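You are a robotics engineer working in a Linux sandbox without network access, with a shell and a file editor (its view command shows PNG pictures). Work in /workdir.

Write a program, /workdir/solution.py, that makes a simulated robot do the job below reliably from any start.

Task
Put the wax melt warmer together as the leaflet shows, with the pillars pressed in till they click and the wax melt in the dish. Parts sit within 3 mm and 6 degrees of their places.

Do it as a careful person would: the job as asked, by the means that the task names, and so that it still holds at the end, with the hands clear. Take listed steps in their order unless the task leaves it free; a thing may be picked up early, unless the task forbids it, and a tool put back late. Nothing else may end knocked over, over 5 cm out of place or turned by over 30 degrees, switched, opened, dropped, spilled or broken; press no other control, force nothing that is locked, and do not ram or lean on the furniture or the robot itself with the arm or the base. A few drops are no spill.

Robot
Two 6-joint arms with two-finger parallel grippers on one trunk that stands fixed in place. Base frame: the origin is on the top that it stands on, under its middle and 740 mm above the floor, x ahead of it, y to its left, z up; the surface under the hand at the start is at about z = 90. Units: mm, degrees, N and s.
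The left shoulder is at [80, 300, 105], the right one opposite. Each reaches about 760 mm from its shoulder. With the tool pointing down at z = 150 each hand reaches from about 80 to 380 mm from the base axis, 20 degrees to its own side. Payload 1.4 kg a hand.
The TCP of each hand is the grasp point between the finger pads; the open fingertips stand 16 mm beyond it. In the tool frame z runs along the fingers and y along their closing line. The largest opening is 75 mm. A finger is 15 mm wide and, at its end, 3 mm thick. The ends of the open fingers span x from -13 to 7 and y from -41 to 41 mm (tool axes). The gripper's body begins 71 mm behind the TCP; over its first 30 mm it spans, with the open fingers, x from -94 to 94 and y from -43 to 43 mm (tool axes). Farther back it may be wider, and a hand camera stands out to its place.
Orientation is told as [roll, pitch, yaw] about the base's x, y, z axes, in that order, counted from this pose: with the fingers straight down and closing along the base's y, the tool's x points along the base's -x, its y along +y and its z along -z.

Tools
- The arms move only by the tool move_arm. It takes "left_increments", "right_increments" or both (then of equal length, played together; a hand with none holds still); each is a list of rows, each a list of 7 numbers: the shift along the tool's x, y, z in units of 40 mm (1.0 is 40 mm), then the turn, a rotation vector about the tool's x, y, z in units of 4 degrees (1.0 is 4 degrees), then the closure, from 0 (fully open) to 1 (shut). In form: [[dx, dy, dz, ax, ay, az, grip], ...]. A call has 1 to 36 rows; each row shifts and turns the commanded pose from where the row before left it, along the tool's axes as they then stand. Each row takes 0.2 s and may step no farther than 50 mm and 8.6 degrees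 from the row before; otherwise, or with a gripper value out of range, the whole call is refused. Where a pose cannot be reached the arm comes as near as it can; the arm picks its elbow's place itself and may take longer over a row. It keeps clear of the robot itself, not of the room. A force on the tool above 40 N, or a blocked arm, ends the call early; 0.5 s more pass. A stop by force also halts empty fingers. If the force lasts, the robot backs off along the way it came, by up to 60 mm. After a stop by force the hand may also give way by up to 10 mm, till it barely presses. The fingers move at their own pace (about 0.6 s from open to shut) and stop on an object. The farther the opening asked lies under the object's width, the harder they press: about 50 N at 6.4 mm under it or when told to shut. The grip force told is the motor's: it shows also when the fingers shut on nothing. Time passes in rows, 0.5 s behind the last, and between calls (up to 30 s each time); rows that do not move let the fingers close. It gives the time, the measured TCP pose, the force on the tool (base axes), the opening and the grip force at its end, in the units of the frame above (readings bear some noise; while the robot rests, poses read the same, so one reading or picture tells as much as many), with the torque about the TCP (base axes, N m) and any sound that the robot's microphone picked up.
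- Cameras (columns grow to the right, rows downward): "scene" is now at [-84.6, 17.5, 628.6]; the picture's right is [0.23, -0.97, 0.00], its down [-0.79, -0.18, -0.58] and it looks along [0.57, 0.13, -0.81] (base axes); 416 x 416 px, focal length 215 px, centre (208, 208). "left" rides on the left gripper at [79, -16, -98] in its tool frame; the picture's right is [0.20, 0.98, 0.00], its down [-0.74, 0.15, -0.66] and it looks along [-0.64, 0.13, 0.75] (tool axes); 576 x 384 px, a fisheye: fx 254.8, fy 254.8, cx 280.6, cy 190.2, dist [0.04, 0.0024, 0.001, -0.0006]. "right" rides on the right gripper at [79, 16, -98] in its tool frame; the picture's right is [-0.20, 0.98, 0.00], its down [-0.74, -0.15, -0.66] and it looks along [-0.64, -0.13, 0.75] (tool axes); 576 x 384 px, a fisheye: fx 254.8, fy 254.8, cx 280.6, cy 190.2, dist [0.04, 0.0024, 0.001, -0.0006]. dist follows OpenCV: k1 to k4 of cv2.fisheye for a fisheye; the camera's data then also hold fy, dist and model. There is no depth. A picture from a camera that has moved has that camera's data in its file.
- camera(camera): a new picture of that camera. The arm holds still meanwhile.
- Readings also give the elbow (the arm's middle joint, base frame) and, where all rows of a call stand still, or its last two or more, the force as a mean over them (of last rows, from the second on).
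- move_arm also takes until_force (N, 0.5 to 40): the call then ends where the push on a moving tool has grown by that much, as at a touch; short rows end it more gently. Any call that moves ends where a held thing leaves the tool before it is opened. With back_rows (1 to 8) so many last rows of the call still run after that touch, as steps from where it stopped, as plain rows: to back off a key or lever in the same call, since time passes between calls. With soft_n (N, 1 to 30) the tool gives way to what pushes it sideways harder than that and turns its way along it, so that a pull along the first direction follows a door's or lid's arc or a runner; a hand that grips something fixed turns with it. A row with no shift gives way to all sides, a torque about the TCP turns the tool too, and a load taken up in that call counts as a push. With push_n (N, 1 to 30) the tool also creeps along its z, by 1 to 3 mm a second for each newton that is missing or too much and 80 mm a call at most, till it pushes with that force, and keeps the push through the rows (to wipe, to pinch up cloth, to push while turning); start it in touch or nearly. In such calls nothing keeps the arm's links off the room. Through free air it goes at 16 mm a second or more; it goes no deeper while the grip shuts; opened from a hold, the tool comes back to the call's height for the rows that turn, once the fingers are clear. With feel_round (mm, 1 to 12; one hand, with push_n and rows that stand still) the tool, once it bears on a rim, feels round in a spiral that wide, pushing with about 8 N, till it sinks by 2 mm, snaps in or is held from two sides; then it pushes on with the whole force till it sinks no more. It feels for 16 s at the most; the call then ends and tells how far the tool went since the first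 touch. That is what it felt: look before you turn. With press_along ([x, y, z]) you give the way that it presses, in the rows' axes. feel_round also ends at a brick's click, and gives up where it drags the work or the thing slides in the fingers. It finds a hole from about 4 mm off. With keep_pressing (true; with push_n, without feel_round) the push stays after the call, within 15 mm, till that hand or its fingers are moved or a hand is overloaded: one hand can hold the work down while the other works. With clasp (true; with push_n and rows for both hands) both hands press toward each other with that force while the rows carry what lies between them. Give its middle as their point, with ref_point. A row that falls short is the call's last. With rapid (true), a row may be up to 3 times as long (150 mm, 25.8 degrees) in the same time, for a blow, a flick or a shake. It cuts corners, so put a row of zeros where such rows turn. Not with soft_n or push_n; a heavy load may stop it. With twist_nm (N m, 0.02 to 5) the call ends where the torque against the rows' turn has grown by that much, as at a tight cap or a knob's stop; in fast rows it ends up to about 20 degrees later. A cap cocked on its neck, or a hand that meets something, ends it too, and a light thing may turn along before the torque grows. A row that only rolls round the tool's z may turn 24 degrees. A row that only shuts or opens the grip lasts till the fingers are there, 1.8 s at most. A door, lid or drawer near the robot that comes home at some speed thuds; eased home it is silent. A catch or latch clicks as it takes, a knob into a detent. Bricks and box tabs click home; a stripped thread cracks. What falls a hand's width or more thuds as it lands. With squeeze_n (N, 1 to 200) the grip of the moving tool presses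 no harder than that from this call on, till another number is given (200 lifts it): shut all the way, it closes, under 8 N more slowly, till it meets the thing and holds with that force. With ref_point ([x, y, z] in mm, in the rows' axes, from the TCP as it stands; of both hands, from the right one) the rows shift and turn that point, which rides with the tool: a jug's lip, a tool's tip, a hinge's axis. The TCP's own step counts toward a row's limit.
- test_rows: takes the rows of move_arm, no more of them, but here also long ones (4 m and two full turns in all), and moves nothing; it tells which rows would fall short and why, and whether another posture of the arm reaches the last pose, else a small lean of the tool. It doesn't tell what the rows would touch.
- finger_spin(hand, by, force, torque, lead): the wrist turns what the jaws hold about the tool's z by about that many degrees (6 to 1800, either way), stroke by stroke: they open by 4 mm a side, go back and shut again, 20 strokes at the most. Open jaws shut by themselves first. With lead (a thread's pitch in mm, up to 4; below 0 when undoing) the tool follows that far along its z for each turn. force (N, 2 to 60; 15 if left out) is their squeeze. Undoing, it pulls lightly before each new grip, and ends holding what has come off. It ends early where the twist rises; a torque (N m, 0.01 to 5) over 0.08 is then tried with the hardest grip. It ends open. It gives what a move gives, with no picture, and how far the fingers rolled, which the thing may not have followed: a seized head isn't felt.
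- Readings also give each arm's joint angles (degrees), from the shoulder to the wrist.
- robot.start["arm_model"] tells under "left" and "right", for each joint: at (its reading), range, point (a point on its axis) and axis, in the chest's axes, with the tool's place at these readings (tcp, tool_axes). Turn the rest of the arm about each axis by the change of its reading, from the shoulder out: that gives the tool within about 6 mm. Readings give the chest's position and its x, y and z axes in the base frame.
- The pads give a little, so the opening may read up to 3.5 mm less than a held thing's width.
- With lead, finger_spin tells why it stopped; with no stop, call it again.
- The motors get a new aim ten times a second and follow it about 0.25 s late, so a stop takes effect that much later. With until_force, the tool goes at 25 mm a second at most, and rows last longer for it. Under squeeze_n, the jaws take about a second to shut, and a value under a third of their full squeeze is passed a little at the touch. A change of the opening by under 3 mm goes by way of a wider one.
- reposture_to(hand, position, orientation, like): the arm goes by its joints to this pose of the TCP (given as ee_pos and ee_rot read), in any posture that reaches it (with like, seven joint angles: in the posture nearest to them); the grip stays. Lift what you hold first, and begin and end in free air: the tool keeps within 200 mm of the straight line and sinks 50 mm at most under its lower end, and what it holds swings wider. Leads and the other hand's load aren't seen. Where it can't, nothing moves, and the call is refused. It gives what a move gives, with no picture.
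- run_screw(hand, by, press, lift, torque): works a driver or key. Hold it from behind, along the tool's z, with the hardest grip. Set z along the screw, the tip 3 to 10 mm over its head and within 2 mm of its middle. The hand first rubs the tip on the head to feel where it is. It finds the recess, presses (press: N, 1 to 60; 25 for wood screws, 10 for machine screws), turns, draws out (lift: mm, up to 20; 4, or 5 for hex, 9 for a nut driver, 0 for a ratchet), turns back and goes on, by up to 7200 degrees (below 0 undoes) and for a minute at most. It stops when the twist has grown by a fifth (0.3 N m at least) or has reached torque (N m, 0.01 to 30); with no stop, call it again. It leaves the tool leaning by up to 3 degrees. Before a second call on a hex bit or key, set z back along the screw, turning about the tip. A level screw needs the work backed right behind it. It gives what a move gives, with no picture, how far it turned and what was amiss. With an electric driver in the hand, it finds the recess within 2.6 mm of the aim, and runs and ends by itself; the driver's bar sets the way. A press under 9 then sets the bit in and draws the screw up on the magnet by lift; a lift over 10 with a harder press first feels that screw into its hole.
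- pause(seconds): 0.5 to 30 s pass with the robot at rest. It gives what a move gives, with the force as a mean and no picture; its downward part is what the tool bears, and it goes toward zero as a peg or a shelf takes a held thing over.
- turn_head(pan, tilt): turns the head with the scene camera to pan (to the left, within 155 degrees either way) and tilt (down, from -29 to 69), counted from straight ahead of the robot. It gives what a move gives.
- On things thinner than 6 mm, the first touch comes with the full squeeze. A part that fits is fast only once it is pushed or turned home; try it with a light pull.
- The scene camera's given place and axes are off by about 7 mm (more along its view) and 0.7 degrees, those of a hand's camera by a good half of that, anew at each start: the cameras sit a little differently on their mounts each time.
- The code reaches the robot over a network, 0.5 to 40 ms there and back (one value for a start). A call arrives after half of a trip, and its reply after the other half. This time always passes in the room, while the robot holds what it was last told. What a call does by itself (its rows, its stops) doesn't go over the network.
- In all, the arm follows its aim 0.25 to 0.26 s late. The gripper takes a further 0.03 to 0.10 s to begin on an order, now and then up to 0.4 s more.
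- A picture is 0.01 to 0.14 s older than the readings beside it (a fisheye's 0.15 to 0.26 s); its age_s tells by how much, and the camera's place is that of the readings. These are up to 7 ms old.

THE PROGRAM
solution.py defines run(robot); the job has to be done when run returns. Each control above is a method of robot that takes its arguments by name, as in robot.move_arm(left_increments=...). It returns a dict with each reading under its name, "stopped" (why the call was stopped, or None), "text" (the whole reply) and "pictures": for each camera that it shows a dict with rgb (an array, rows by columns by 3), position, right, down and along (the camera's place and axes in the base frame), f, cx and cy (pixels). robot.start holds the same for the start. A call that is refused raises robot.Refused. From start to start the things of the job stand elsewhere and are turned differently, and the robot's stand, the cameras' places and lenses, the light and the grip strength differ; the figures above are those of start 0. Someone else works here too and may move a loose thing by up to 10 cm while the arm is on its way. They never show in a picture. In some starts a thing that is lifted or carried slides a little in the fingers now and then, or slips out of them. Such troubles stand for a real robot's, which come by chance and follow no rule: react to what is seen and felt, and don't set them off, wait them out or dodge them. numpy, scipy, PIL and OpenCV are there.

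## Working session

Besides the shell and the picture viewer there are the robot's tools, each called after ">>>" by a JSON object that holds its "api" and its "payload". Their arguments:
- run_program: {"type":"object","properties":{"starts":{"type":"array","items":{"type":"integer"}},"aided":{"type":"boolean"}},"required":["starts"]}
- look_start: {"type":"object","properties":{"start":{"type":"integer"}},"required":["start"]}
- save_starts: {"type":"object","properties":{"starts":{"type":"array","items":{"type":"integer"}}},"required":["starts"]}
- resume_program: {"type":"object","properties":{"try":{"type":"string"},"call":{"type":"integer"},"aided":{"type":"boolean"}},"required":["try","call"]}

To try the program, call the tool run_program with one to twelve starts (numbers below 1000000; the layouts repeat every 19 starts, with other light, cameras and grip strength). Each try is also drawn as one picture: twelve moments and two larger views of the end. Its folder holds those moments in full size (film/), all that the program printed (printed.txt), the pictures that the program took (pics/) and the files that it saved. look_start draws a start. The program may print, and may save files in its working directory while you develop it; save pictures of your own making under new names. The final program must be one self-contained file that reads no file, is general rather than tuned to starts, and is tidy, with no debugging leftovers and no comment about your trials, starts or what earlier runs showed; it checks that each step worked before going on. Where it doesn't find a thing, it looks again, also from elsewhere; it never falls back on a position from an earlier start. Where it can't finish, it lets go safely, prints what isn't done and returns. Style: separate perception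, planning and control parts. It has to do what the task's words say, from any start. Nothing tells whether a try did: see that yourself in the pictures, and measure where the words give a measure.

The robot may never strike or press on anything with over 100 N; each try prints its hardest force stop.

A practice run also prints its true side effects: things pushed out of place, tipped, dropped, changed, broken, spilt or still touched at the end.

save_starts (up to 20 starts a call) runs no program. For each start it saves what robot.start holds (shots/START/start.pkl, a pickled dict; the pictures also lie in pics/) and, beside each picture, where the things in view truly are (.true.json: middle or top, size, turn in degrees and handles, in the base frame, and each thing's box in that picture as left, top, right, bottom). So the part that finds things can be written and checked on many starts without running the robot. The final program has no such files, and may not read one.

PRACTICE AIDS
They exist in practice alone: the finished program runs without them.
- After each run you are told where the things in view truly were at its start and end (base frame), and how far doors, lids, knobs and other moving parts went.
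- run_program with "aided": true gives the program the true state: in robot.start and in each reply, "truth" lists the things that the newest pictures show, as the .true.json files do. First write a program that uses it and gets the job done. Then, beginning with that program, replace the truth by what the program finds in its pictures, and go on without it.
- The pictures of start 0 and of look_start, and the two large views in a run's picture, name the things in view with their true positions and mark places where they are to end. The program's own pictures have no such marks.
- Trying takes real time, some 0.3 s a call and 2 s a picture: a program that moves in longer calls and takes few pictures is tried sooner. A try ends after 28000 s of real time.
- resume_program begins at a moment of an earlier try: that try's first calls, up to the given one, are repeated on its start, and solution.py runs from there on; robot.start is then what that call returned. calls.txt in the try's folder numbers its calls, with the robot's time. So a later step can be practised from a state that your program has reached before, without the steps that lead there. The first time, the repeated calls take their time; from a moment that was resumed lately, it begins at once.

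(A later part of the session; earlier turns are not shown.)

```bash
cd /workdir && cat src/h_job.py
```

```text
# ======================================================================================
# The job
# ======================================================================================

class Assembler:
    """Works through the leaflet's steps. After any trouble it looks at the whole table again."""

    MOST_TROUBLES, MOST_MOVES, MOST_CORRECTIONS = 12, 56, 3
    # The stations of a survey: an arm, the azimuth of its lookout, and the camera that takes a picture.
    ROUND = (("right", 0.0, None), ("left", 85.0, "scene"), ("left", 50.0, "left"), ("left", 10.0, "left"),
             ("left", -25.0, "left"), ("left", -60.0, "left"), ("left", -10.0, "scene"),
             ("right", 50.0, "right"), ("right", 10.0, "right"))
    PARKING = {"left": (10.0, 45.0, 85.0, -20.0), "right": (0.0, -25.0, 25.0, 50.0)}

    def __init__(self, robot):
        self.link, self.losses = Link(robot), {}
        self.arms = {side: Arm(self.link, side, self.losses) for side in SIDES}
        models = {side: arm.model for side, arm in self.arms.items()}
        self.scene_camera = SceneCamera()
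        self.world = World([*models.values(), self.scene_camera])
        self.dispatcher = Dispatcher(self.world, models)
        self.finger_views = dict.fromkeys(SIDES, 0)
        self.working, self.fruitless, self.corrections = "left", 0, 0

    # ---- Looking ----

    def look(self, arm=None):
        """A new view from an arm's hand, or from the head."""
        name = arm.side if arm else "scene"
        (arm or self.arms[self.working]).settle()
        view = View(self.link.call("camera", camera=name)["pictures"][name])
        view.camera = arm.model if arm else self.scene_camera
        if arm:
            arm.told = view.told_pose @ inverse(arm.model.told_mount)
            view.joints = arm.joints
            if arm.opening > 70.0 and self.finger_views[name] < 4:
                self.finger_views[name] += self.world.sight_fingers(view, arm.opening)
            opening = arm.opening + (3.0 if arm.load else 0.0)
            view.fingers = [solid.placed(inverse(arm.model.mount)) for solid in hand_solids(opening)]
        self.world.place(view)
        others = FIXED_SOLIDS + self.other_arms(arm)
        view.blockers = view.fingers + [solid.placed(inverse(view.pose)) for solid in others]
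        if arm and arm.load:
            self.world.sight_held(view, arm.load)
            view.blockers.append(arm.load.shape.solid().placed(inverse(arm.model.mount) @ arm.load.pose))
        return view

    def locate(self, arm, thing):
        view = self.look(arm)
        if not self.world.locate(view, thing):
            if thing.shape in SEATS:
                self.lose(thing)
            raise Trouble(f"the {thing.shape.name} is not where it was")
        return view

    def lose(self, part):
        self.losses[part.shape] = part.middle
        self.world.remove(part)

    def missing(self):
        """The shapes of which the table and the hands hold fewer than there are."""
        held = [arm.load.shape for arm in self.arms.values() if arm.load]
        return [shape for shape in (BASE, RACK, *SEATS)
                if held.count(shape) + len(self.world.parts(shape)) < max(STEPS.count(shape), 1)]

    def survey(self):
        """Looks over the table from all round, and from other places for as long as something is missing."""
        for arm in self.arms.values():
            self.rise(arm)
        shift, radius = ((0.0, 190.0), (-16.0, 260.0), (14.0, 225.0))[self.fruitless % 3]
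        views = []
        for side, azimuth, camera in self.ROUND:
            with suppress(Trouble):
                arm = self.arms[side]
                self.travel(arm, self.lookout(arm, azimuth + shift, radius if camera == side else 190.0))
                if camera:
                    views.append(self.look(self.arms.get(camera)))
        for view in views:
            if view.joints is None and SILL not in self.world.things:
                self.world.find_sill(view)
        leniency = 1.0 + 0.4 * min(self.fruitless, 2)
        for shape in (LEAFLET, RING, BASE, RACK, MELT, DISH, TEALIGHT):
            thing = self.world.things.get(shape)
            sought = shape is LEAFLET or (shape in self.missing() and shape not in self.losses)
            if not thing.tumbled if thing else sought:
                self.world.take_stock(views, shape, leniency)
        for shape in self.missing():
            if shape in self.losses and shape not in self.world.things:
                self.hunt(shape, [view for view in views if view.joints is not None], leniency)
        self.fruitless += bool(self.missing())

    def peer(self, arm, aims):
        """Views from near by. Each aim is a point to look at and a twist of the hand."""
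        views = []
        for point, twist in aims:
            with suppress(Trouble):
                self.face(arm, point, twist + (0.0, 25.0, -25.0)[self.fruitless % 3])
                views.append(self.look(arm))
                self.world.sight_landmarks(views[-1])
        with suppress(Trouble):
            self.park(arm, [point for point, _ in aims])
        return views

    def hunt(self, shape, views, leniency):
        """Looks for a lost part with both hands: round where it was last, and at its seat."""
        lost, stand = self.losses[shape] * (1.0, 1.0, 0.0), self.world.things.get(BASE)
        at_seat = [(apply(stand.pose @ SEATS[shape][0], shape.middle), 0.0)] if stand else []
        near, far = sorted(self.arms.values(), key=lambda arm: np.linalg.norm(lost - shoulder(arm.side)))
        views = views + self.peer(far, [(lost, 0.0)] + at_seat)
        views += self.peer(near, [(lost, twist) for twist in (-55.0, 0.0, 55.0)] + at_seat)
        self.world.hunt(views, shape, lost, leniency)

    # ---- Moving ----

    def other_arms(self, arm):
        return [solid for other in self.arms.values() if other is not arm for solid in other.solids()]

    def planner(self, arm):
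        load = (arm.load.shape, arm.load.pose) if arm.load else None
        return Planner(arm.model, self.world.solids() + FIXED_SOLIDS + self.other_arms(arm), arm.opening, load)

    def travel(self, arm, goal):
        path = self.planner(arm).route(arm.pose, goal)
        if path is None:
            arm.model.refused.append(goal)
            raise Trouble(f"there is no clear way for the {arm.side} hand")
        if len(path) > 1:
            arm.follow(path[1:])

    def face(self, arm, point, twist):
        tool = self.planner(arm).viewpoint(point, twist)
        if tool is None:
            raise Trouble(f"the {arm.side} hand finds no place to look from")
        self.travel(arm, tool)

    def lookout(self, arm, azimuth, radius=190.0):
        planner = self.planner(arm)
        for pitch, height in ((11.0, 80.0), (18.0, 80.0), (22.0, 110.0)):
            position = shoulder(arm.side) + radius * direction(azimuth) + (0, 0, height)
            tool = pose(position, hand_rotation(azimuth, pitch))
            if arm.model.reaches(tool) and planner.room(tool, True) > planner.LEAST_ROOM:
                return tool
        raise Trouble(f"there is no room for the {arm.side} hand")

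    def rise(self, arm):
        """Lifts a hand out of its work and above all that may stand on the table."""
        planner = self.planner(arm)
        with suppress(Trouble):
            if arm.pose[2, 3] < 155.0 and arm.model.reaches(raised(arm.pose, 25.0)):
                arm.lift(25.0)
        with suppress(Trouble):
            perch = planner.perch(arm.pose, planner.radius(arm.pose[:3, 3]), 162.0)
            if arm.pose[2, 3] < 155.0 and perch is not None:
                self.travel(arm, perch)
        if not arm.load and arm.opening < 70.0:
            arm.open_to(FULL_OPENING)

    def park(self, arm, points):
        """Takes an arm to a lookout that is well away from where the work goes on."""
        def gap(tool):
            return min(min(np.linalg.norm((tool[:3, 3] - point)[:2]) for point in points), 300.0)

        places = [arm.pose] if arm.pose[2, 3] > 175.0 and self.planner(arm).radius(arm.pose[:3, 3]) < 200.0 else []
        for azimuth in self.PARKING[arm.side]:
            with suppress(Trouble):
                places.append(self.lookout(arm, azimuth))
        if places:
            self.travel(arm, max(places, key=gap))

    def engage(self, side, points):
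        """Gives the arm that is to work at some points, once the other one is out of its way."""
        self.working = side
        for other in self.arms.values():
            if other.side != side:
                self.park(other, points)
        return self.arms[side]

    # ---- Taking ----

    def shove(self, part):
        """Pushes a part that cannot be taken where it lies more into the open, if there is a way to."""
        stroke, aimed_at = Shove(self.dispatcher, part).best(), part.middle
        if stroke is None:
            return
        arm = self.engage(stroke.side, [aimed_at, stroke.last[:3, 3]])
        arm.open_to(stroke.opening)
        self.travel(arm, backed(stroke.first, APPROACH))
        view = self.look(arm)
        self.world.sight_landmarks(view)
        self.world.sight(view, part)
        shift = (part.middle - aimed_at) * (1.0, 1.0, 0.0)
        if np.linalg.norm(shift) > 12.0:
            return
        first, last = shifted(stroke.first, shift), shifted(stroke.last, shift)
        if (arm.follow([backed(first, APPROACH), first], pace=8.0, until_force=20.0)
                or arm.follow([last], pace=5.0, until_force=20.0)):
            arm.model.refused.append(first)
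        arm.follow([backed(arm.pose, APPROACH)], pace=10.0)

    def hover(self, arm, part, target):
        """Brings the open hand over a part, wherever that turns out to be.

        Gives the way to take it, or None if it lies otherwise than the move was planned for.
        """
        grip, tilt, planned_for, way = GRIPS[part.shape], tilt_of(part.place), None, None
        for _ in range(8):
            place = part.place
            if abs(tilt_of(place) - tilt) > 30.0:
                return None
            change = way and step_between(planned_for, place if part.shape.period else spun_like(place, planned_for))
            if not way or np.linalg.norm(change[:3]) > 12.0 or np.linalg.norm(change[3:]) > (10.0, 4.0)[part.tumbled]:
                way, planned_for = self.dispatcher.transfer(arm.model, part, target)[1], place
                if way is None:
                    raise Trouble(f"the {part.shape.name} is out of the {arm.side} hand's reach")
                arm.open_to(grip.opening_for(part, way.skew))
                self.travel(arm, backed(grip.tool(place, way), APPROACH))
            else:
                above = backed(grip.tool(place, way), APPROACH)
                if np.linalg.norm(above[:3, 3] - arm.pose[:3, 3]) < 4.0:
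                    return way
                arm.follow([above])
            self.locate(arm, part.holder or part)
        raise Trouble(f"the hand does not come to rest over the {part.shape.name}")

    def take(self, arm, part, target):
        """Grips and lifts a part. If the fingers slide up on it, they let it go again to take a new hold."""
        grip, way = GRIPS[part.shape], self.hover(arm, part, target)
        if way is None:
            return
        for distance in (12.0, 0.0):
            aimed_at, tool = part.middle, grip.tool(part.place, way)
            if arm.follow([backed(tool, distance)], pace=8.0, **({"until_force": 20.0} if part.tumbled else {})):
                arm.model.refused.append(tool)
                raise Trouble(f"something is in the way of the fingers at the {part.shape.name}")
            self.world.locate(self.look(arm), part.holder or part)
            if np.linalg.norm(part.middle - aimed_at) > 8.0:
                raise Trouble(f"the {part.shape.name} has moved")
        held = grip.held(arm.pose, part.place)
        arm.shut(grip.squeeze)
        if abs(arm.opening - grip.width) > 4.5:
            arm.open_to(grip.opening_for(part))
            self.lose(part)
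            raise Trouble(f"the fingers missed the {part.shape.name}")
        arm.load = Load(part.shape, held, arm.opening)
        self.world.remove(part)
        arm.lift(grip.lift)
        self.look(arm)
        risen = (arm.pose @ arm.load.pose - part.place)[2, 3]
        if risen < 0.4 * grip.lift and not part.tumbled:
            arm.lower(raised(arm.pose, -max(risen, 0.0) - 1.0), 11.0)
            self.let_go(arm, part)

    # ---- Setting ----

    @staticmethod
    def over(arm, seat, height):
        """The tool's pose that holds the load at a height over its seat."""
        return raised(seat.place, height) @ inverse(arm.load.pose)

    def offset(self, arm, seat):
        """Looks how far the load lies from its seat: sideways, and above it."""
        self.locate(arm, seat.holder)
        step = step_between(seat.place, arm.pose @ arm.load.pose)
        twist = np.radians(abs(step[5])) * HOLE_CIRCLE if seat.shape.period else 0.0
        return max(np.hypot(step[0], step[1]), twist), step[2]

    def bring(self, arm, target):
        """Carries the load to well above its target. Gives the tool's pose that would set it there."""
        tool, cost = self.dispatcher.setting(arm.model, arm.load.pose, target)
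        if not np.isfinite(cost):
            raise Trouble(f"the place of the {target.shape.name} is out of the {arm.side} hand's reach")
        target.pose = target.pose @ inverse(target.place) @ spun_like(target.place, tool @ arm.load.pose)
        self.travel(arm, raised(tool, GRIPS[target.shape].headroom))
        return tool

    def line_up(self, arm, seat):
        """Brings the load to rest just over its seat."""
        grip = GRIPS[seat.shape]
        for _ in range(5):
            self.bring(arm, seat)
            aside = self.offset(arm, seat)[0]
            for height in (grip.entry + 3.5, 3.5)[:2 - grip.guided]:
                for _ in range(4):
                    if aside > 12.0:
                        break
                    arm.edge_to(self.over(arm, seat, height))
                    aside = self.offset(arm, seat)[0]
                    if aside < 0.9:
                        break
            if aside < 2.5:
                return
        raise Trouble(f"the {seat.shape.name} does not come to rest over its place")

    def set_home(self, arm, seat):
        """Lowers the load, and presses a pillar till it clicks. Tells whether it is down."""
        grip, held, clicks, to_click = GRIPS[seat.shape], arm.load.pose, self.link.clicks, seat.shape is PILLAR
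        for force in (11.0, 18.0, 25.0, 34.0) if to_click else (11.0, 18.0):
            overshoot = force / 3.0 if force > 20.0 else 2.0 if grip.guided else 1.0
            arm.lower(self.over(arm, seat, -overshoot), force)
            arm.settle()
            if to_click and self.link.clicks > clicks:
                return True
            aside, above = self.offset(arm, seat)
            astray = aside > 2 * grip.play + 4.0 or tilt_of(inverse(held) @ arm.load.pose) > 12.0
            if astray or above > grip.entry - 1.0 or (above < 2.2 and not to_click):
                break
        return (to_click and self.link.clicks > clicks) or (-5.0 < above < 2.8 and aside < grip.play)

    def let_go(self, arm, target):
        grip = GRIPS[target.shape]
        self.world.add(target)
        arm.open_to(min(arm.opening + grip.release, FULL_OPENING))
        arm.follow([raised(arm.pose, grip.lift), backed(raised(arm.pose, grip.lift), 25.0)], pace=10.0)

    def put(self, arm, seat):
        arm.load.tries += 1
        for _ in range(3):
            self.line_up(arm, seat)
            if self.set_home(arm, seat):
                break
            arm.lift(GRIPS[seat.shape].headroom - (arm.pose @ arm.load.pose)[2, 3] + seat.place[2, 3])
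        else:
            raise Trouble(f"the {seat.shape.name} does not go into its place")
        seat.seated = True
        with suppress(Trouble):
            self.let_go(arm, seat)
        self.check(arm, seat)

    def lay_down(self, arm, stop):
        """Sets the load on the table, to be taken again from there."""
        self.bring(arm, stop)
        self.look(arm)
        arm.lower(raised(self.bring(arm, stop), -3.0), 11.0)
        self.let_go(arm, stop)
        self.locate(arm, stop)

    def inspect(self, arm, part):
        """The pose on the base of a part that was let go, seen from where the hand is or else from round about."""
        views = []
        for twist in (None, 0.0, -45.0, 45.0):
            with suppress(Trouble):
                if twist is not None:
                    self.face(arm, part.middle, twist)
                views.append(self.locate(arm, part.holder))
                found = self.world.sight_member(views[-1], part)
                if found is not None:
                    return found
        if len(views) > 1:
            self.lose(part)
        raise Trouble(f"the {part.shape.name} does not show in its place")

    def check(self, arm, part):
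        """Looks whether a part sits right in its place. If not, it is left to be taken again."""
        found = self.inspect(arm, part)
        error = step_between(part.pose, found)
        allowed = 1.7 if part.shape is MELT else 3.0
        amiss = np.hypot(*error[:2]) > allowed or abs(error[2]) > 2.8 or tilt_of(found) > 5.0
        if amiss and self.corrections < self.MOST_CORRECTIONS:
            self.corrections += 1
            part.seated, part.pose = False, found
        elif part.shape is not PILLAR:
            part.pose = shifted(part.pose, np.r_[(found - part.pose)[:2, 3], 0.0])

    # ---- The whole job ----

    def steps_left(self):
        left = list(STEPS)
        for shape in SEATS:
            for part in self.world.parts(shape):
                if part.seated:
                    left.remove(shape)
        return left

    def next_move(self):
        """Takes the next part, unless a hand still holds it, and sets it down."""
        arm, shape = self.arms[self.working], self.steps_left()[0]
        if BASE not in self.world.things:
            raise Trouble(f"the {BASE.name} is not to be found")
        if arm.load:
            target = self.dispatcher.target_for_load(arm.side, arm.load, arm.load.tries < 3)
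            if target is None:
                raise Trouble(f"there is no place for the {shape.name}")
        else:
            if all(part.seated for part in self.world.parts(shape)):
                raise Trouble(f"the {shape.name} is not to be found")
            move = self.dispatcher.next_move(shape, self.working)
            if move is None:
                if shape in self.world.things:
                    with suppress(Trouble):
                        self.shove(self.world.things[shape])
                    self.lose(self.world.things[shape])
                raise Trouble(f"the {shape.name} or its place is out of reach")
            side, part, target = move
            arm = self.engage(side, [part.place[:3, 3], target.place[:3, 3]])
            self.take(arm, part, target)
        if arm.load:
            (self.put if target.holder else self.lay_down)(arm, target)

    def withdraw(self):
        """Sets down what a hand still holds, and takes the hands away."""
        arm = self.arms[self.working]
        if arm.load:
            with suppress(Trouble):
                target = self.dispatcher.target_for_load(arm.side, arm.load, False)
                if target:
                    self.lay_down(arm, target)
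        if arm.load:
            with suppress(Trouble):
                arm.lower(raised(arm.pose, -(arm.pose @ arm.load.pose)[2, 3]), 11.0)
            arm.open_to(arm.opening + 10.0)
        with suppress(Trouble):
            self.rise(arm)
            self.park(arm, [stand.middle for stand in self.world.parts(BASE)] or [np.zeros(3)])

    def run(self):
        troubles, surveyed = 0, False
        for _ in range(self.MOST_MOVES):
            try:
                if not surveyed:
                    self.survey()
                    surveyed = not self.missing() or self.fruitless >= 3
                elif self.steps_left():
                    self.next_move()
                else:
                    break
            except (Trouble, np.linalg.LinAlgError) as trouble:
                print(f"Trouble: {trouble}.")
                troubles, surveyed = troubles + 1, False
                if troubles > self.MOST_TROUBLES:
                    break
        self.withdraw()
        left = [shape.name for shape in self.steps_left()]
        print("Not put in place: " + ", ".join(left) + "." if left else "The warmer is put together.")


def run(robot):
    Assembler(robot).run()
```

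```bash
cd /workdir && cat src/g_control.py && sed -n 1,260p src/f_planning.py
```

```text
# ======================================================================================
# Control: one arm, moved in true poses
# ======================================================================================

class Trouble(Exception):
    """A step did not work out."""


class Link:
    """The line to the robot. It counts the clicks that the microphone picks up."""

    def __init__(self, robot):
        self.robot, self.start, self.clicks = robot, robot.start, 0

    def call(self, name, **arguments):
        try:
            reply = getattr(self.robot, name)(**arguments)
        except self.robot.Refused as refusal:
            raise Trouble(f"the robot refused a call: {refusal}") from refusal
        self.clicks += any(sound in reply.get("heard", "") for sound in ("snap", "click"))
        return reply


class Load:
    """A part in the fingers. Its poses are told in the tool frame: as it was gripped, and as last seen."""

    def __init__(self, shape, gripped, width):
        self.shape, self.gripped, self.pose, self.width = shape, gripped, gripped, width
        self.borne, self.tries = False, 0
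        self.spread = np.array((0.8, 1.2, 0.6, 2.0, 1.5, 2.0) if shape is RING else (0.6, 0.25, 0.6, 0.5, 1.0, 0.5))


class Arm:
    MOST_ROWS = 36
    WIND_UP = np.array([0.8, 0.0, 0.0, 0.0, 0.9, 0.9])

    def __init__(self, link, side, losses):
        """In losses it notes, by shape, where a part has slipped out of its fingers."""
        self.link, self.side, self.losses, self.load = link, side, losses, None
        self._note(link.start)
        self.closure, self.aim = 0.0, self.told
        self.model = ArmModel(side, inverse(self.told) @ View(link.start["pictures"][side]).told_pose)

    def _note(self, reply):
        rotation = Rotation.from_euler("xyz", reply[self.side + "_ee_rot"], degrees=True).as_matrix()
        self.told = pose(reply[self.side + "_ee_pos"], rotation @ POINTING_DOWN)
        self.opening = reply[self.side + "_gripper_width"]
        if self.load and self.opening < self.load.width - 4.0:
            lost, self.load = self.load, None
            self.losses[lost.shape] = apply(self.pose @ lost.pose, lost.shape.middle)
            raise Trouble(f"the {lost.shape.name} slipped out of the fingers")

    @property
    def joints(self):
        return joints_for(self.side, self.told)

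    @property
    def pose(self):
        return self.model.tool(self.joints)

    def solids(self):
        return link_solids(self.side, self.joints) + [solid.placed(self.pose) for solid in hand_solids(self.opening)]

    def settle(self):
        self._note(self.link.call("pause", seconds=0.5))

    def _send(self, steps, **options):
        """Sends steps as rows. Gives the reason if they were not all made."""
        rows = [[*map(float, np.r_[step[:3] / 40.0, step[3:] / 4.0]), float(self.closure)] for step in steps]
        for first in range(0, len(rows), self.MOST_ROWS):
            options[self.side + "_increments"] = rows[first:first + self.MOST_ROWS]
            reply = self.link.call("move_arm", **options)
            self._note(reply)
            if any("out of reach" in key for key in reply):
                return "out of reach"
            if reply["stopped"]:
                return reply["stopped"]
        return None

    def follow(self, path, pace=30.0, **options):
        """Goes through true poses, at most pace mm a row. Tells whether a force that was asked for stopped it."""
        steps, last = [], self.told
        for goal in path:
            goal = forward(self.side, self.model.joints(goal))
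            whole = step_between(last, goal)
            count = int(max(np.linalg.norm(whole[:3]) / pace, np.linalg.norm(whole[3:]) / 7.0)) + 1
            marks = [last @ step_pose(whole * k / count) for k in range(count + 1)]
            steps += [step_between(start, end) for start, end in zip(marks, marks[1:])]
            last = goal
        reason = self._send(steps, **options)
        self.aim = self.told if reason else last
        if reason == "out of reach":
            if np.linalg.norm(step_between(self.told, last)) > 4.0:
                self.model.refused.append(path[-1])
                raise Trouble(f"the {self.side} arm does not get there")
        elif reason and "until_force" not in options:
            raise Trouble(f"the {self.side} arm was stopped: {reason}")
        return reason not in (None, "out of reach")

    def edge_to(self, goal):
        """Comes down to goal with every joint arriving from the same side, so that its friction repeats."""
        self.follow([self.model.tool(self.model.joints(raised(goal, 6.0)) + self.WIND_UP), goal], pace=6.5)

    def lower(self, goal, force):
        """Takes the load slowly to goal or till it meets that force, and then stops pressing."""
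        self.load.borne = True
        self.follow([goal], pace=3.0, until_force=force)
        lead = step_between(self.aim, self.told)
        if np.linalg.norm(lead[:3]) > 1.8:
            self._send([lead])

    def lift(self, height):
        if self.load:
            self.load.borne = False
        self.follow([raised(self.pose, height)], pace=6.0)

    def open_to(self, opening):
        self.load, self.closure = None, float(np.clip(1.0 - opening / FULL_OPENING, 0.0, 1.0))
        self._send([np.zeros(6)])

    def shut(self, squeeze):
        self.closure = 1.0
        self._send([np.zeros(6)] * 2, squeeze_n=squeeze)


# ======================================================================================
# Planning: grips, postures and routes
# ======================================================================================

class Way(NamedTuple):
    """A way of taking a part.

    side picks the side of a ring, or shifts the fingers along a pillar that lies. Such a pillar may also
    be met at a skew, and then swings into line as the fingers shut.
    """

    heading: float
    pitch: float
    side: float
    skew: float


@dataclass
class Grip:
    """How a part is taken and set down.

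    width: of what the fingers close on; opening: before they close; tips: the fingertips' height over the
    part's underside; waist: the height at which it is taken if it lies; pinch: how far beyond the TCP the
    pads meet it; entry: how deep it goes into its seat; aside: how far its middle lies from the fingers;
    lift: what draws it out of where it stands; headroom: the height over the seat at which it arrives;
    release: how far the fingers open to let it go; play: how far beside its seat it may be seen when it
    is down; guided: whether its seat centres it; steepest: the most pitch at which it fits into its seat.
    """

    shape: Shape
    width: float
    opening: float
    tips: float
    waist: float
    pinch: float
    squeeze: float
    entry: float
    aside: float = 0.0
    lift: float = 16.0
    headroom: float = 30.0
    release: float = 10.0
    play: float = 4.5
    guided: bool = True
    steepest: float = 52.0

    def opening_for(self, part, skew=0.0):
        """The fingers open less for a part that may lie close to others."""
        cramped = part.tumbled or (part.holder and part.holder.shape is BASE)
        return min(self.width + self.release + 3.0, self.opening) + 0.6 * abs(skew) if cramped else self.opening

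    def crosswise(self, part):
        return is_lying(part) and not self.aside

    def tool(self, part, way):
        """The tool's pose on a part: as near to a way of taking it as lets it close square to the axis."""
        heading, pitch, side, skew = way
        if self.crosswise(part):
            rotation = hand_rotation(heading - wrap(heading - bearing(part[:3, 2]), 180.0) + skew, pitch)
            pinch = (np.max(FINGERTIP @ -rotation[2]) - min(self.shape.radius - 2.0, 10.0)) / -rotation[2, 2]
            return pose(apply(part, (0.0, 0.0, self.waist + 15.0 * side)) - pinch * rotation[:, 2], rotation)
        tips = self.tips
        if tilt_of(part) > 90.0:
            part = part @ self.shape.flip
            tips = tips if self.shape.reversible else max(self.shape.height - self.waist - 6.0, 3.0)
        rotation = hand_rotation(heading, pitch)
        local = part[:3, :3].T @ squaring(rotation[:, 1], part[:3, 2]) @ rotation
        reach = (local @ (0.0, side * self.aside, self.pinch)) * (1.0, 1.0, 0.0)
        return part @ pose((0.0, 0.0, tips + np.max(FINGERTIP @ -local[2])) - reach, local)

    def held(self, tool, part):
        """The part's pose in the tool frame once the fingers have shut and so centred it."""
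        held = inverse(tool) @ part
        if self.shape.reversible and held[2, 2] > 0.0:
            held = held @ self.shape.flip
        if not self.aside:
            held = pose(rotation=squaring(held[:3, 2], np.array([0.0, 1.0, 0.0]))) @ held
            held[1, 3] = 0.0
        return held

    def seating_cost(self, held):
        """What speaks against setting a part into its seat the way it is held."""
        tool = inverse(held)
        pitch = 180.0 - tilt_of(tool)
        if pitch > self.steepest or apply(tool, FINGERTIP)[:, 2].min() < 0.5 * self.tips - 2.0:
            return np.inf
        return (max(pitch - 50.0, 0.0) / 5.0) ** 2


FINGERTIP = np.array([[7.0, 0.0, 17.0], [-6.0, 0.0, 15.0]])
GRIPS = {grip.shape: grip for grip in (
    Grip(TEALIGHT, 38.0, 62.0, 6.8, 8.0, 11.0, 14.0, 5.0, headroom=22.0),
    Grip(PILLAR, 15.0, 40.0, 61.0, 58.0, 0.0, 60.0, 11.0, lift=22.0, headroom=36.0, steepest=68.0),
    Grip(RING, 29.0, 50.0, 1.3, 4.5, 11.0, 45.0, 9.0, aside=39.5, headroom=24.0),
    Grip(DISH, 58.0, 75.0, 15.0, 21.0, 7.0, 22.0, 11.0, headroom=26.0),
    Grip(MELT, 28.0, 52.0, 7.0, 9.5, 10.0, 12.0, 17.0, headroom=32.0, release=6.0, play=1.8, guided=False))}
APPROACH = 45.0


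def box_points(low, high, spacing):
    """Points on the surface of a box."""
    lines = [np.linspace(a, b, int((b - a) / spacing) + 2) for a, b in zip(low, high)]
    points = np.stack(np.meshgrid(*lines), -1).reshape(-1, 3)
    return points[((points == low) | (points == high)).any(1)]


def finger_points(opening):
    points = []
    for depth in (16.0, 8.0, -2.0, -12.0, -22.0, -34.0, -46.0, -58.0):
        rear, thick = -17.5 + 0.81 * depth, 7.2 - 0.3 * depth
        across = [(x, 0.0) for x in np.linspace(rear, 8.0, int((8.0 - rear) / 12) + 2)]
        across += [(8.0, thick), (rear / 2, thick / 2)]
        points += [(x, sign * (opening / 2 + y), depth) for x, y in across for sign in (-1, 1)]
    return np.array(points)


class Planner:
    """Chooses postures and routes for one arm that keep its hand and load clear of everything."""

    PITCHES = (15.0, 10.0, 20.0, 5.0, 25.0, 30.0, 35.0, 40.0, -5.0, 45.0, 50.0, -12.0, -20.0, -27.0, -33.0)
    VIEW_PITCHES = (0.0, 10.0, -10.0, 20.0, -20.0, 30.0, 40.0)
    TWISTS = np.arange(-105.0, 106.0, 15.0)
    LEAST_ROOM, AMPLE_ROOM = 4.0, 20.0

    def __init__(self, model, obstacles, opening, load=None, give=0.0):
        """load is the shape of what the hand holds and its pose there. The fingers may come nearer by give."""
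        self.model, self.side, self.obstacles, self.give = model, model.side, obstacles, give
        camera = box_points((-14.0,) * 3, (14.0,) * 3, 14.0) + model.mount[:3, 3]
        bracket = np.linspace(model.mount[:3, 3], (10.0, 0.0, -130.0), 6)
        self.body = np.vstack([box_points((-94.0, -66.0, -100.0), (14.0, 66.0, -60.0), 17.0),
                               box_points((-80.0, -38.0, -230.0), (-8.0, 38.0, -120.0), 38.0), camera, bracket])
        self.points = np.vstack([self.body, finger_points(opening)]
                                + ([apply(load[1], load[0].points())] if load else []))

    def azimuth(self, point):
        return bearing(point[:2] - shoulder(self.side)[:2])

    def radius(self, point):
        return float(np.linalg.norm(point[:2] - shoulder(self.side)[:2]))

    def room(self, tool, passing=False):
        """The room round the hand and its load. At work, guided by sight, the fingers need less of it."""
        points, split = apply(tool, self.points), len(self.body)
        gaps = points[:, 2].copy()
        if not passing:
            gaps[split:] = np.where(gaps[split:] < -0.5, -self.give, np.inf)
        folded = self.radius(tool[:3, 3]) < 250.0
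        for solid in self.obstacles + (link_solids(self.side, joints_for(self.side, tool))[:1] if folded else []):
            if solid.distance(tool[:3, 3]) < 200.0:
                gaps = np.minimum(gaps, solid.distance(points))
        return float(min(gaps[:split].min() - 3.0, (gaps[split:].min() + self.give) * (1.0 if passing else 2.0)))

    def posture_cost(self, tools):
        """How awkward it is to work at the first of these poses and to pass through the others."""
        if not all(self.model.reaches(tool, 1.0) for tool in tools) or any(self.model.balks_at(tool) for tool in tools):
            return np.inf
        room = np.inf
        for tool in tools:
            room = min(room, self.room(tool))
            if room < self.LEAST_ROOM:
                return np.inf
        _, _, elbows, wrists, _, rolls = np.transpose([self.model.joints(tool) for tool in tools])
        strains = ((self.AMPLE_ROOM - room) / 7.0, (48.0 - elbows.min()) / 9.0, (elbows[0] - 150.0) / 12.0,
                   (wrists.max() - 77.0) / 4.0, abs(rolls[0]) / 55.0, self.radius(tools[0][:3, 3]) / 400.0)
        return float(np.square(np.maximum(strains, 0.0)).sum())

    def taking_cost(self, grip, tool):
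        return self.posture_cost([tool, backed(tool, APPROACH), raised(tool, grip.lift)])

    def _twists(self, held, place):
        """The turns about the axis of an upright place that let the hand face about away from the shoulder."""
        closing = (place @ inverse(held))[:3, 1]
        return self.azimuth(place[:3, 3]) - bearing(np.cross(closing, (0, 0, 1))) + self.TWISTS

    def _best(self, grip, tools, extra):
        costs = [cost + self.posture_cost([tool, raised(tool, grip.headroom), backed(raised(tool, 12.0), 30.0)])
                 for tool, cost in zip(tools, extra)]
        return tools[int(np.argmin(costs))], min(costs)

    def best_seating(self, grip, held, seat):
        """The best tool pose, and its cost, that puts a held part on its seat."""
        cost, period = grip.seating_cost(held), grip.shape.period
        if not np.isfinite(cost):
            return None, cost
        turns = np.arange(0.0, 360.0, period) if period else self._twists(held, seat)
        tools = [seat @ upright(0, 0, 0, angle) @ inverse(held) for angle in turns]
        return self._best(grip, tools, [cost] * len(tools))

    def best_laying(self, grip, held, stop):
        """The best tool pose, and its cost, that lays a held part on the table.

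        It may be let go leaning, or a little above the table if the fingertips get there first.
        """
        shape, lying, stop = grip.shape, is_lying(stop), grip.shape.at_rest(stop)
        turns = 90.0 - bearing(inverse(held)[:3, 1]) + np.array([0.0, 180.0]) if lying else self._twists(held, stop)
        topples = abs(90.0 * lying - np.degrees(np.arctan2(2 * shape.radius, shape.height)))
        middle, tools, costs = pose(apply(held, shape.middle)), [], []
        for angle in turns:
            level = stop @ upright(0, 0, 0, angle) @ inverse(held)
            pitch = np.degrees(np.arctan2(-level[2, 0], -level[2, 2]))
            for lean in np.arange(0.0, min(0.55 * topples, 33.0, max(abs(pitch) - 20.0, 1.0)), 6.0):
                tool = level @ middle @ pose(rotation=turn(1, lean * np.sign(pitch))) @ inverse(middle)
                tool = raised(tool, -shape.lowest(tool @ held))
                fall = max(-apply(tool, self.points)[:, 2].min(), 0.0)
                tools.append(raised(tool, fall))
                cost = (lean / 15.0) ** 2 + (fall / 2.0) ** 2 + (12.0 if topples < 15.0 else 0.0)
                costs.append(cost if fall < 15.0 else np.inf)
        return self._best(grip, tools, costs)

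    def viewpoint(self, point, twist):
        """A pose from which the hand's camera looks at a point from near by, past the fingers, or None."""
        sight = turn(1, -20.0)[:, 2]
        for distance, less, pitch in itertools.product((230.0, 290.0, 350.0, 170.0), (1.0, 0.5), self.VIEW_PITCHES):
            rotation = hand_rotation(self.azimuth(point) + less * twist, pitch)
            tool = pose(point - rotation @ (self.model.mount[:3, 3] + distance * sight), rotation)
            if self.model.reaches(tool, 2.0) and not self.model.balks_at(tool) and self.room(tool, True) > 15.0:
                return tool
        return None

    def perch(self, tool, radius, height):
        """A pose in the same direction from the shoulder, tipped only as far as the height needs."""
        azimuth = self.azimuth(tool[:3, 3])
        position = shoulder(self.side) * (1, 1, 0) + radius * direction(azimuth) + (0, 0, height)
        for tip in (0.0, 5.0, -8.0, 10.0, -16.0, 15.0, 20.0, 25.0):
            perch = pose(position, turn(2, azimuth) @ turn(1, -tip) @ turn(2, -azimuth) @ tool[:3, :3])
            if self.model.reaches(perch, 1.0):
                return perch
        return None

    def through(self, stations):
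        """Poses in short steps along the joint-space legs between stations."""
        path = [stations[0]]
        for start, end in zip(stations, stations[1:]):
            first, last = self.model.joints(start), self.model.joints(end)
            step, swing = step_between(start, end), abs(last[0] - first[0]) * self.radius(end[:3, 3])
            count = int(max(np.linalg.norm(step[:3]) / 22.0, np.linalg.norm(step[3:]) / 5.0,
                            np.abs(last - first).max() / 7.0, swing / 1300.0)) + 1
            if np.abs(step).max() > 0.05:
                path += [self.model.tool(first + (last - first) * k / count) for k in range(1, count + 1)]
        return path

    def route(self, start, goal):
        """The best way to a goal: it swings at the smaller of the two reaches and rises only as needed."""
        ends = [(tool, self.radius(tool[:3, 3]), tool[2, 3]) for tool in (start, goal)]
        inner, low = min(end[1] for end in ends), min(end[2] for end in ends)
        swing = abs(wrap(self.azimuth(start[:3, 3]) - self.azimuth(goal[:3, 3])))
        options = [[start, goal]] if swing < 12.0 else []
        for radius, height in itertools.product({max(inner, 170.0), max(inner - 90.0, 170.0), 200.0},
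                                                (low, low + 30.0, low + 60.0, 165.0, 200.0, 235.0)):
            perches = [self.perch(tool, radius, height) for tool, _, _ in ends]
            rises = [self.perch(tool, own, height) if height > level + 5.0 else None for tool, own, level in ends]
            if height >= low and all(perch is not None for perch in perches):
                for first, last in itertools.product(*[[None] + [rise] * (rise is not None) for rise in rises]):
                    options.append([station for station in (start, first, *perches, last, goal) if station is not None])
        least = min(self.room(start, True) - 1.5, self.room(goal, True) - 1.5, self.LEAST_ROOM + 2.0)
        best, best_cost = None, np.inf
        for stations in sorted(options, key=self._length):
            cost = self._length(stations) / 60.0
            if cost >= best_cost:
```

```bash
cd /workdir && sed -n 260,503p src/f_planning.py
```

```text
            if cost >= best_cost:
                break
            path = self.through(stations)
            for tool in path[1:-1]:
                room = self.room(tool, True)
                cost += np.inf if room < least else (max(self.AMPLE_ROOM - room, 0.0) / 6.0) ** 2
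                if cost >= best_cost:
                    break
            else:
                best, best_cost = path, cost
        return best or self._detour(start, goal, least)

    def _detour(self, start, goal, least):
        """Grows a tree of clear legs through random poses from each end, till the two trees meet."""
        def clear(first, last):
            return all(self.room(tool, True) >= least for tool in self.through([first, last])[1:])

        random, trees = np.random.default_rng(0), ([[start]], [[goal]])
        for growing in itertools.islice(itertools.cycle((0, 1)), 900):
            branch = trees[growing][random.integers(len(trees[growing]))]
            station = shifted(branch[-1], random.normal((0, 0, 30), 30.0))
            station = station @ step_pose(random.normal(0, (0, 0, 0, 2, 6, 10)))
            if station[2, 3] > 260.0 or not self.model.reaches(station, 1.0) or not clear(branch[-1], station):
                continue
            trees[growing].append(branch + [station])
            other = max(trees[1 - growing][-6:], key=lambda branch: branch[-1][2, 3])
            if clear(station, other[-1]):
                stations = (branch + [station] + other[::-1])[::1 - 2 * growing]
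                for k in range(len(stations) - 2, 0, -1):
                    if clear(stations[k - 1], stations[k + 1]):
                        del stations[k]
                return self.through(stations)
        return None

    @staticmethod
    def _length(stations):
        legs = zip(stations, stations[1:])
        return sum(np.linalg.norm(step_between(start, end) * (1, 1, 1, 2, 2, 2)) for start, end in legs)


# ======================================================================================
# Planning: which arm moves which part where
# ======================================================================================

STEPS = (TEALIGHT, PILLAR, PILLAR, PILLAR, RING, DISH, MELT)
SEATS = {TEALIGHT: [pose((0.0, 0.0, 17.0))], PILLAR: [pose(hole + (0.0, 0.0, 11.0)) for hole in HOLES],
         RING: [pose((0.0, 0.0, 100.0))], DISH: [pose((0.0, 0.0, 98.0))], MELT: [pose((0.0, 0.0, 113.5))]}


class Dispatcher:
    """Plans transfers. A target is a Thing that is not there yet: on the base, or on the table."""

    LEAST_COST, EASY, RELAY_COST, CHANGE_COST = 2.0, 10.0, 3.0, 2.0
    PILLAR_VARIANTS = [(side, skew) for skew in (0.0, -22.0, 22.0, -42.0, 42.0) for side in (0.0, -1.0, 1.0, -2.4, 1.6)]

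    def __init__(self, world, models):
        self.world, self.models = world, models

    def obstacles(self, at, without=None):
        """What a hand keeps clear of at a part or target. On the base, that is only the other pillars."""
        stand = self.world.things.get(BASE)
        if at.holder is not stand:
            return self.world.solids(without) + FIXED_SOLIDS
        solids = [solid for thing in self.world.things.values() if thing is not stand
                  for solid in thing.solids(without)]
        return solids + FIXED_SOLIDS + (stand.solids(without)[1:] if at.shape is PILLAR else [])

    def setting(self, model, held, target, without=None):
        """The best tool pose, and its cost, that puts a held part on a target."""
        grip = GRIPS[target.shape]
        planner = Planner(model, self.obstacles(target, without), grip.width + grip.release)
        return (planner.best_seating if target.holder else planner.best_laying)(grip, held, target.place)

    def transfer(self, model, part, target, gone=None):
        """The cost at which an arm takes a part for a target, and the best way to do that."""
        grip, place, best, gone = GRIPS[part.shape], part.place, (np.inf, None), gone or part
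        crosswise, variants = grip.crosswise(place), ((1.0, 0.0), (-1.0, 0.0)) if grip.aside else ((0.0, 0.0),)
        if crosswise and part.shape is PILLAR:
            variants = self.PILLAR_VARIANTS[:None if part is gone else 3]
        turn_matters = part.tumbled or bool(part.shape.period and target and target.holder)
        for side, skew in variants:
            taking = Planner(model, self.obstacles(part, gone), grip.opening_for(part, skew), give=2.5 * part.tumbled)
            azimuth = taking.azimuth(place[:3, 3])
            twists = wrap(bearing(place[:3, 2]) - azimuth + np.array([0.0, 180.0])) if crosswise else taking.TWISTS
            for pitch in Planner.PITCHES:
                least = (pitch / 30.0) ** 2 + abs(side) + abs(skew) / 7.0 if crosswise else ((pitch - 13.0) / 14.0) ** 2
                setting = None
                for twist in sorted(twists, key=abs):
                    if least + ((twist + skew) / 80.0) ** 2 + (0.0 if turn_matters else setting or 0.0) >= best[0]:
                        break
                    way = Way(azimuth + twist, pitch, side, skew)
                    tool = grip.tool(place, way)
                    cost = least + taking.taking_cost(grip, tool)
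                    if cost < best[0] and target and (setting is None or turn_matters):
                        setting = self.setting(model, grip.held(tool, place), target, gone)[1]
                    if cost + (setting or 0.0) < best[0]:
                        best = (cost + (setting or 0.0), way)
        return best

    def seats(self, shape, side):
        """The free seats of a shape, those farthest from an arm first."""
        stand = self.world.things[BASE]
        taken = [member.pose[:3, 3] for member in stand.members if member.shape is shape and member.seated]
        free = [Thing(shape, seat, stand) for seat in SEATS[shape]
                if all(np.linalg.norm(seat[:3, 3] - place) > 10.0 for place in taken)]
        return sorted(free, key=lambda seat: -np.linalg.norm(seat.place[:3, 3] - shoulder(side)))

    def stops(self, shape, sides, count, lying, without=None):
        """Bare places on the table that suit these arms best: to stand on and, if asked, to lie on."""
        grid, size = square_grid(280.0, 35.0) + (290.0, 0.0, 0.0), max(shape.radius, lying * shape.height / 2)
        grid = grid[(grid[:, 0] > 120.0) & (grid[:, 0] < 420.0)]
        gaps = gaps_to(self.world.solids(without) + FIXED_SOLIDS, grid + (0, 0, 4.0))
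        cost = (np.maximum(size + 70.0 - gaps, 0.0) / 20.0) ** 2 + sum(
            ((np.linalg.norm(grid - shoulder(side) * (1, 1, 0), axis=1) - 290.0) / 100.0) ** 2 for side in sides)
        places = [grid[k] for k in np.argsort(cost) if gaps[k] > size + 25.0][:count]
        stops = [Thing(shape, pose(place), tumbled=lying or shape is PILLAR) for place in places]
        for place, twist in itertools.product(places * lying, (55.0, -55.0, 0.0, 90.0, -90.0)):
            rotation = turn(2, bearing(place - shoulder(sides[-1])) + twist) @ turn(1, 90.0)
            stops.append(Thing(shape, shape.at_rest(pose(place, rotation) @ pose(-shape.middle)), tumbled=True))
        return stops

    def to_seat(self, model, part, gone=None):
        """The cost at which an arm gets a part into a seat in one move, and that seat."""
        best = (np.inf, None)
        for rank, seat in enumerate(self.seats(part.shape, model.side)):
            cost = self.transfer(model, part, seat, gone)[0] + 3.0 * rank
            best = (cost, seat) if cost < best[0] else best
            if best[0] < self.EASY:
                break
        return best

    def onward(self, model, stop, gone):
        """The cost at which an arm gets a part from a stop into a seat. A flat part must stand up on the way."""
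        if stop.shape is PILLAR or not is_lying(stop.pose):
            return self.to_seat(model, stop, gone)[0]
        standing = Thing(stop.shape, pose(stop.middle * (1, 1, 0)))
        return self.RELAY_COST + self.transfer(model, stop, standing, gone)[0] + self.onward(model, standing, gone)

    def next_move(self, shape, working):
        """The side, part and target of the next move: to the part's seat or, if that is too hard, part way."""
        def first_part(side):
            parts = [part for part in self.world.parts(shape) if not part.seated]
            return min(parts, key=lambda part: (part.holder is self.world.things.get(RACK),
                                                np.linalg.norm(part.place[:3, 3] - shoulder(side))))

        moves = []
        for side, model in self.models.items():
            cost, seat = self.to_seat(model, first_part(side))
            moves.append((cost + self.CHANGE_COST * (side != working), side, first_part(side), seat))
        best = min(moves, key=lambda move: move[0])
        for first, second in itertools.product(self.models, self.models) if best[0] > self.EASY else ():
            part = first_part(first)
            if self.RELAY_COST + self.transfer(self.models[first], part, None)[0] >= best[0]:
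                continue
            for stop in self.stops(shape, (first, second), 4, tilt_of(part.place) > 45.0, part):
                cost = self.RELAY_COST + self.transfer(self.models[first], part, stop)[0]
                if cost + self.LEAST_COST < best[0]:
                    cost += self.onward(self.models[second], stop, part)
                    best = min(best, (cost, first, part, stop), key=lambda move: move[0])
        return best[1:] if np.isfinite(best[0]) else None

    def target_for_load(self, side, load, to_seat):
        """A seat, or else a place on the table, that an arm can reach with what it holds."""
        seats = self.seats(load.shape, side) if to_seat else []
        for target in seats + self.stops(load.shape, (side,), 12, True):
            if np.isfinite(self.setting(self.models[side], load.pose, target)[1]):
                return target
        return None


class Stroke(NamedTuple):
    """A straight push with one finger, from the first tool pose to the last."""

    cost: float
    room: float
    side: str
    opening: float
    first: np.ndarray
    last: np.ndarray


class Shove:
    """Plans how to push a part that cannot be taken where it lies more into the open.

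    A course is the part's shift over the table, with its cost. A stroke along it is chosen by five numbers:
    the finger's offset from the TCP, its gap behind the part, two leans and the twist of the hand.
    """

    SPREAD = np.array([45.0, 6.0, 20.0, 20.0, 60.0])
    # For each generation: how widely it varies, how many of the best breed, and how many young each one has.
    GENERATIONS = ((1.0, None, 60), (0.4, 24, 25), (0.25, 12, 40), (0.15, 8, 40), (0.08, 4, 60))

    def __init__(self, dispatcher, part):
        self.dispatcher, self.models, self.part = dispatcher, dispatcher.models.values(), part
        self.others = dispatcher.world.solids(part) + FIXED_SOLIDS
        self.points = apply(part.place, part.shape.points())

    def best(self):
        """Breeds strokes from random ones, and gives the best that has room enough, or None."""
        def cost(entry):
            return entry[0].cost

        random, bred = np.random.default_rng(0), []
        founders = [(family, np.zeros(5)) for family in itertools.product(self.models, self._courses())]
        for size, kept, young in self.GENERATIONS:
            for family, choice in [entry[1:] for entry in bred[:kept]] if kept else founders:
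                brood = [(self._stroke(*family, child), family, child)
                         for child in [choice, *random.normal(choice, size * self.SPREAD, (young, 5))]]
                bred = [entry for entry in bred if entry[2] is not choice]
                bred += sorted((entry for entry in brood if entry[0]), key=cost)[:1 if kept else 3]
            bred.sort(key=cost)
        return next((stroke for stroke, _, _ in bred if stroke.room >= Planner.LEAST_ROOM), None)

    def _courses(self):
        """The courses that do not jam the part, and that free it or at least give it more room."""
        part, courses = self.part, []
        for angle, length in itertools.product(np.arange(0.0, 360.0, 20.0), (45.0, 100.0)):
            along = direction(bearing(part.place[:3, 2]) + angle)
            gaps = [gaps_to(self.others, self.points + way * along).min() for way in np.linspace(0.0, length, 7)]
            if min(gaps) > gaps[0] - 1.5 and within_reach(part.middle[None] + 2 * length * along)[0]:
                moved = Thing(part.shape, shifted(part.place, length * along), tumbled=True)
                taking = min(self.dispatcher.transfer(model, moved, None, part)[0] for model in self.models)
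                if np.isfinite(taking) or gaps[-1] > gaps[0] + 8.0:
                    courses.append((min(taking, 25.0) + length / 20.0 - min(gaps[-1], 40.0) / 5.0, length * along))
        return courses

    def _stroke(self, model, course, choice):
        (cost, shift), leans, twist = course, choice[2:4], choice[4]
        finger, standoff = np.clip(choice[0], -39.0, 39.0), np.clip(12.0 + choice[1], 6.0, 25.0)
        opening, along, middle = max(2 * abs(finger) - 3.0, 0.0), unit(shift), self.part.middle
        tip = middle - (np.max((middle - self.points) @ along) + standoff) * along
        tip[2] = self.points[:, 2].min() + 4.0
        rotation = hand_rotation(bearing(tip - shoulder(model.side)) + twist, 0.0)
        rotation = step_pose(np.r_[0, 0, 0, leans, 0])[:3, :3] @ rotation
        first = pose(tip - rotation @ (0.0, finger, 16.0), rotation)
        passed = [shifted(first, share * (shift + standoff * along)) for share in (0.15, 0.3, 0.5, 0.75, 1.0)]
        tools = [backed(first, APPROACH), first, *passed, backed(passed[-1], APPROACH)]
        if not all(model.reaches(tool, 2.0) for tool in tools) or model.balks_at(first):
            return None
        coming = Planner(model, self.others + self.part.solids(), opening)
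        pushing = Planner(model, self.others, opening)
        room = min((coming if k < 2 else pushing).room(tool) for k, tool in enumerate(tools))
        cost += leans @ leans / 900.0 + 4.0 * (along @ rotation[:, 0]) ** 2 + 3.0 * max(10.0 - room, 0.0)
        return Stroke(cost, room, model.side, opening, first, passed[-1])
```

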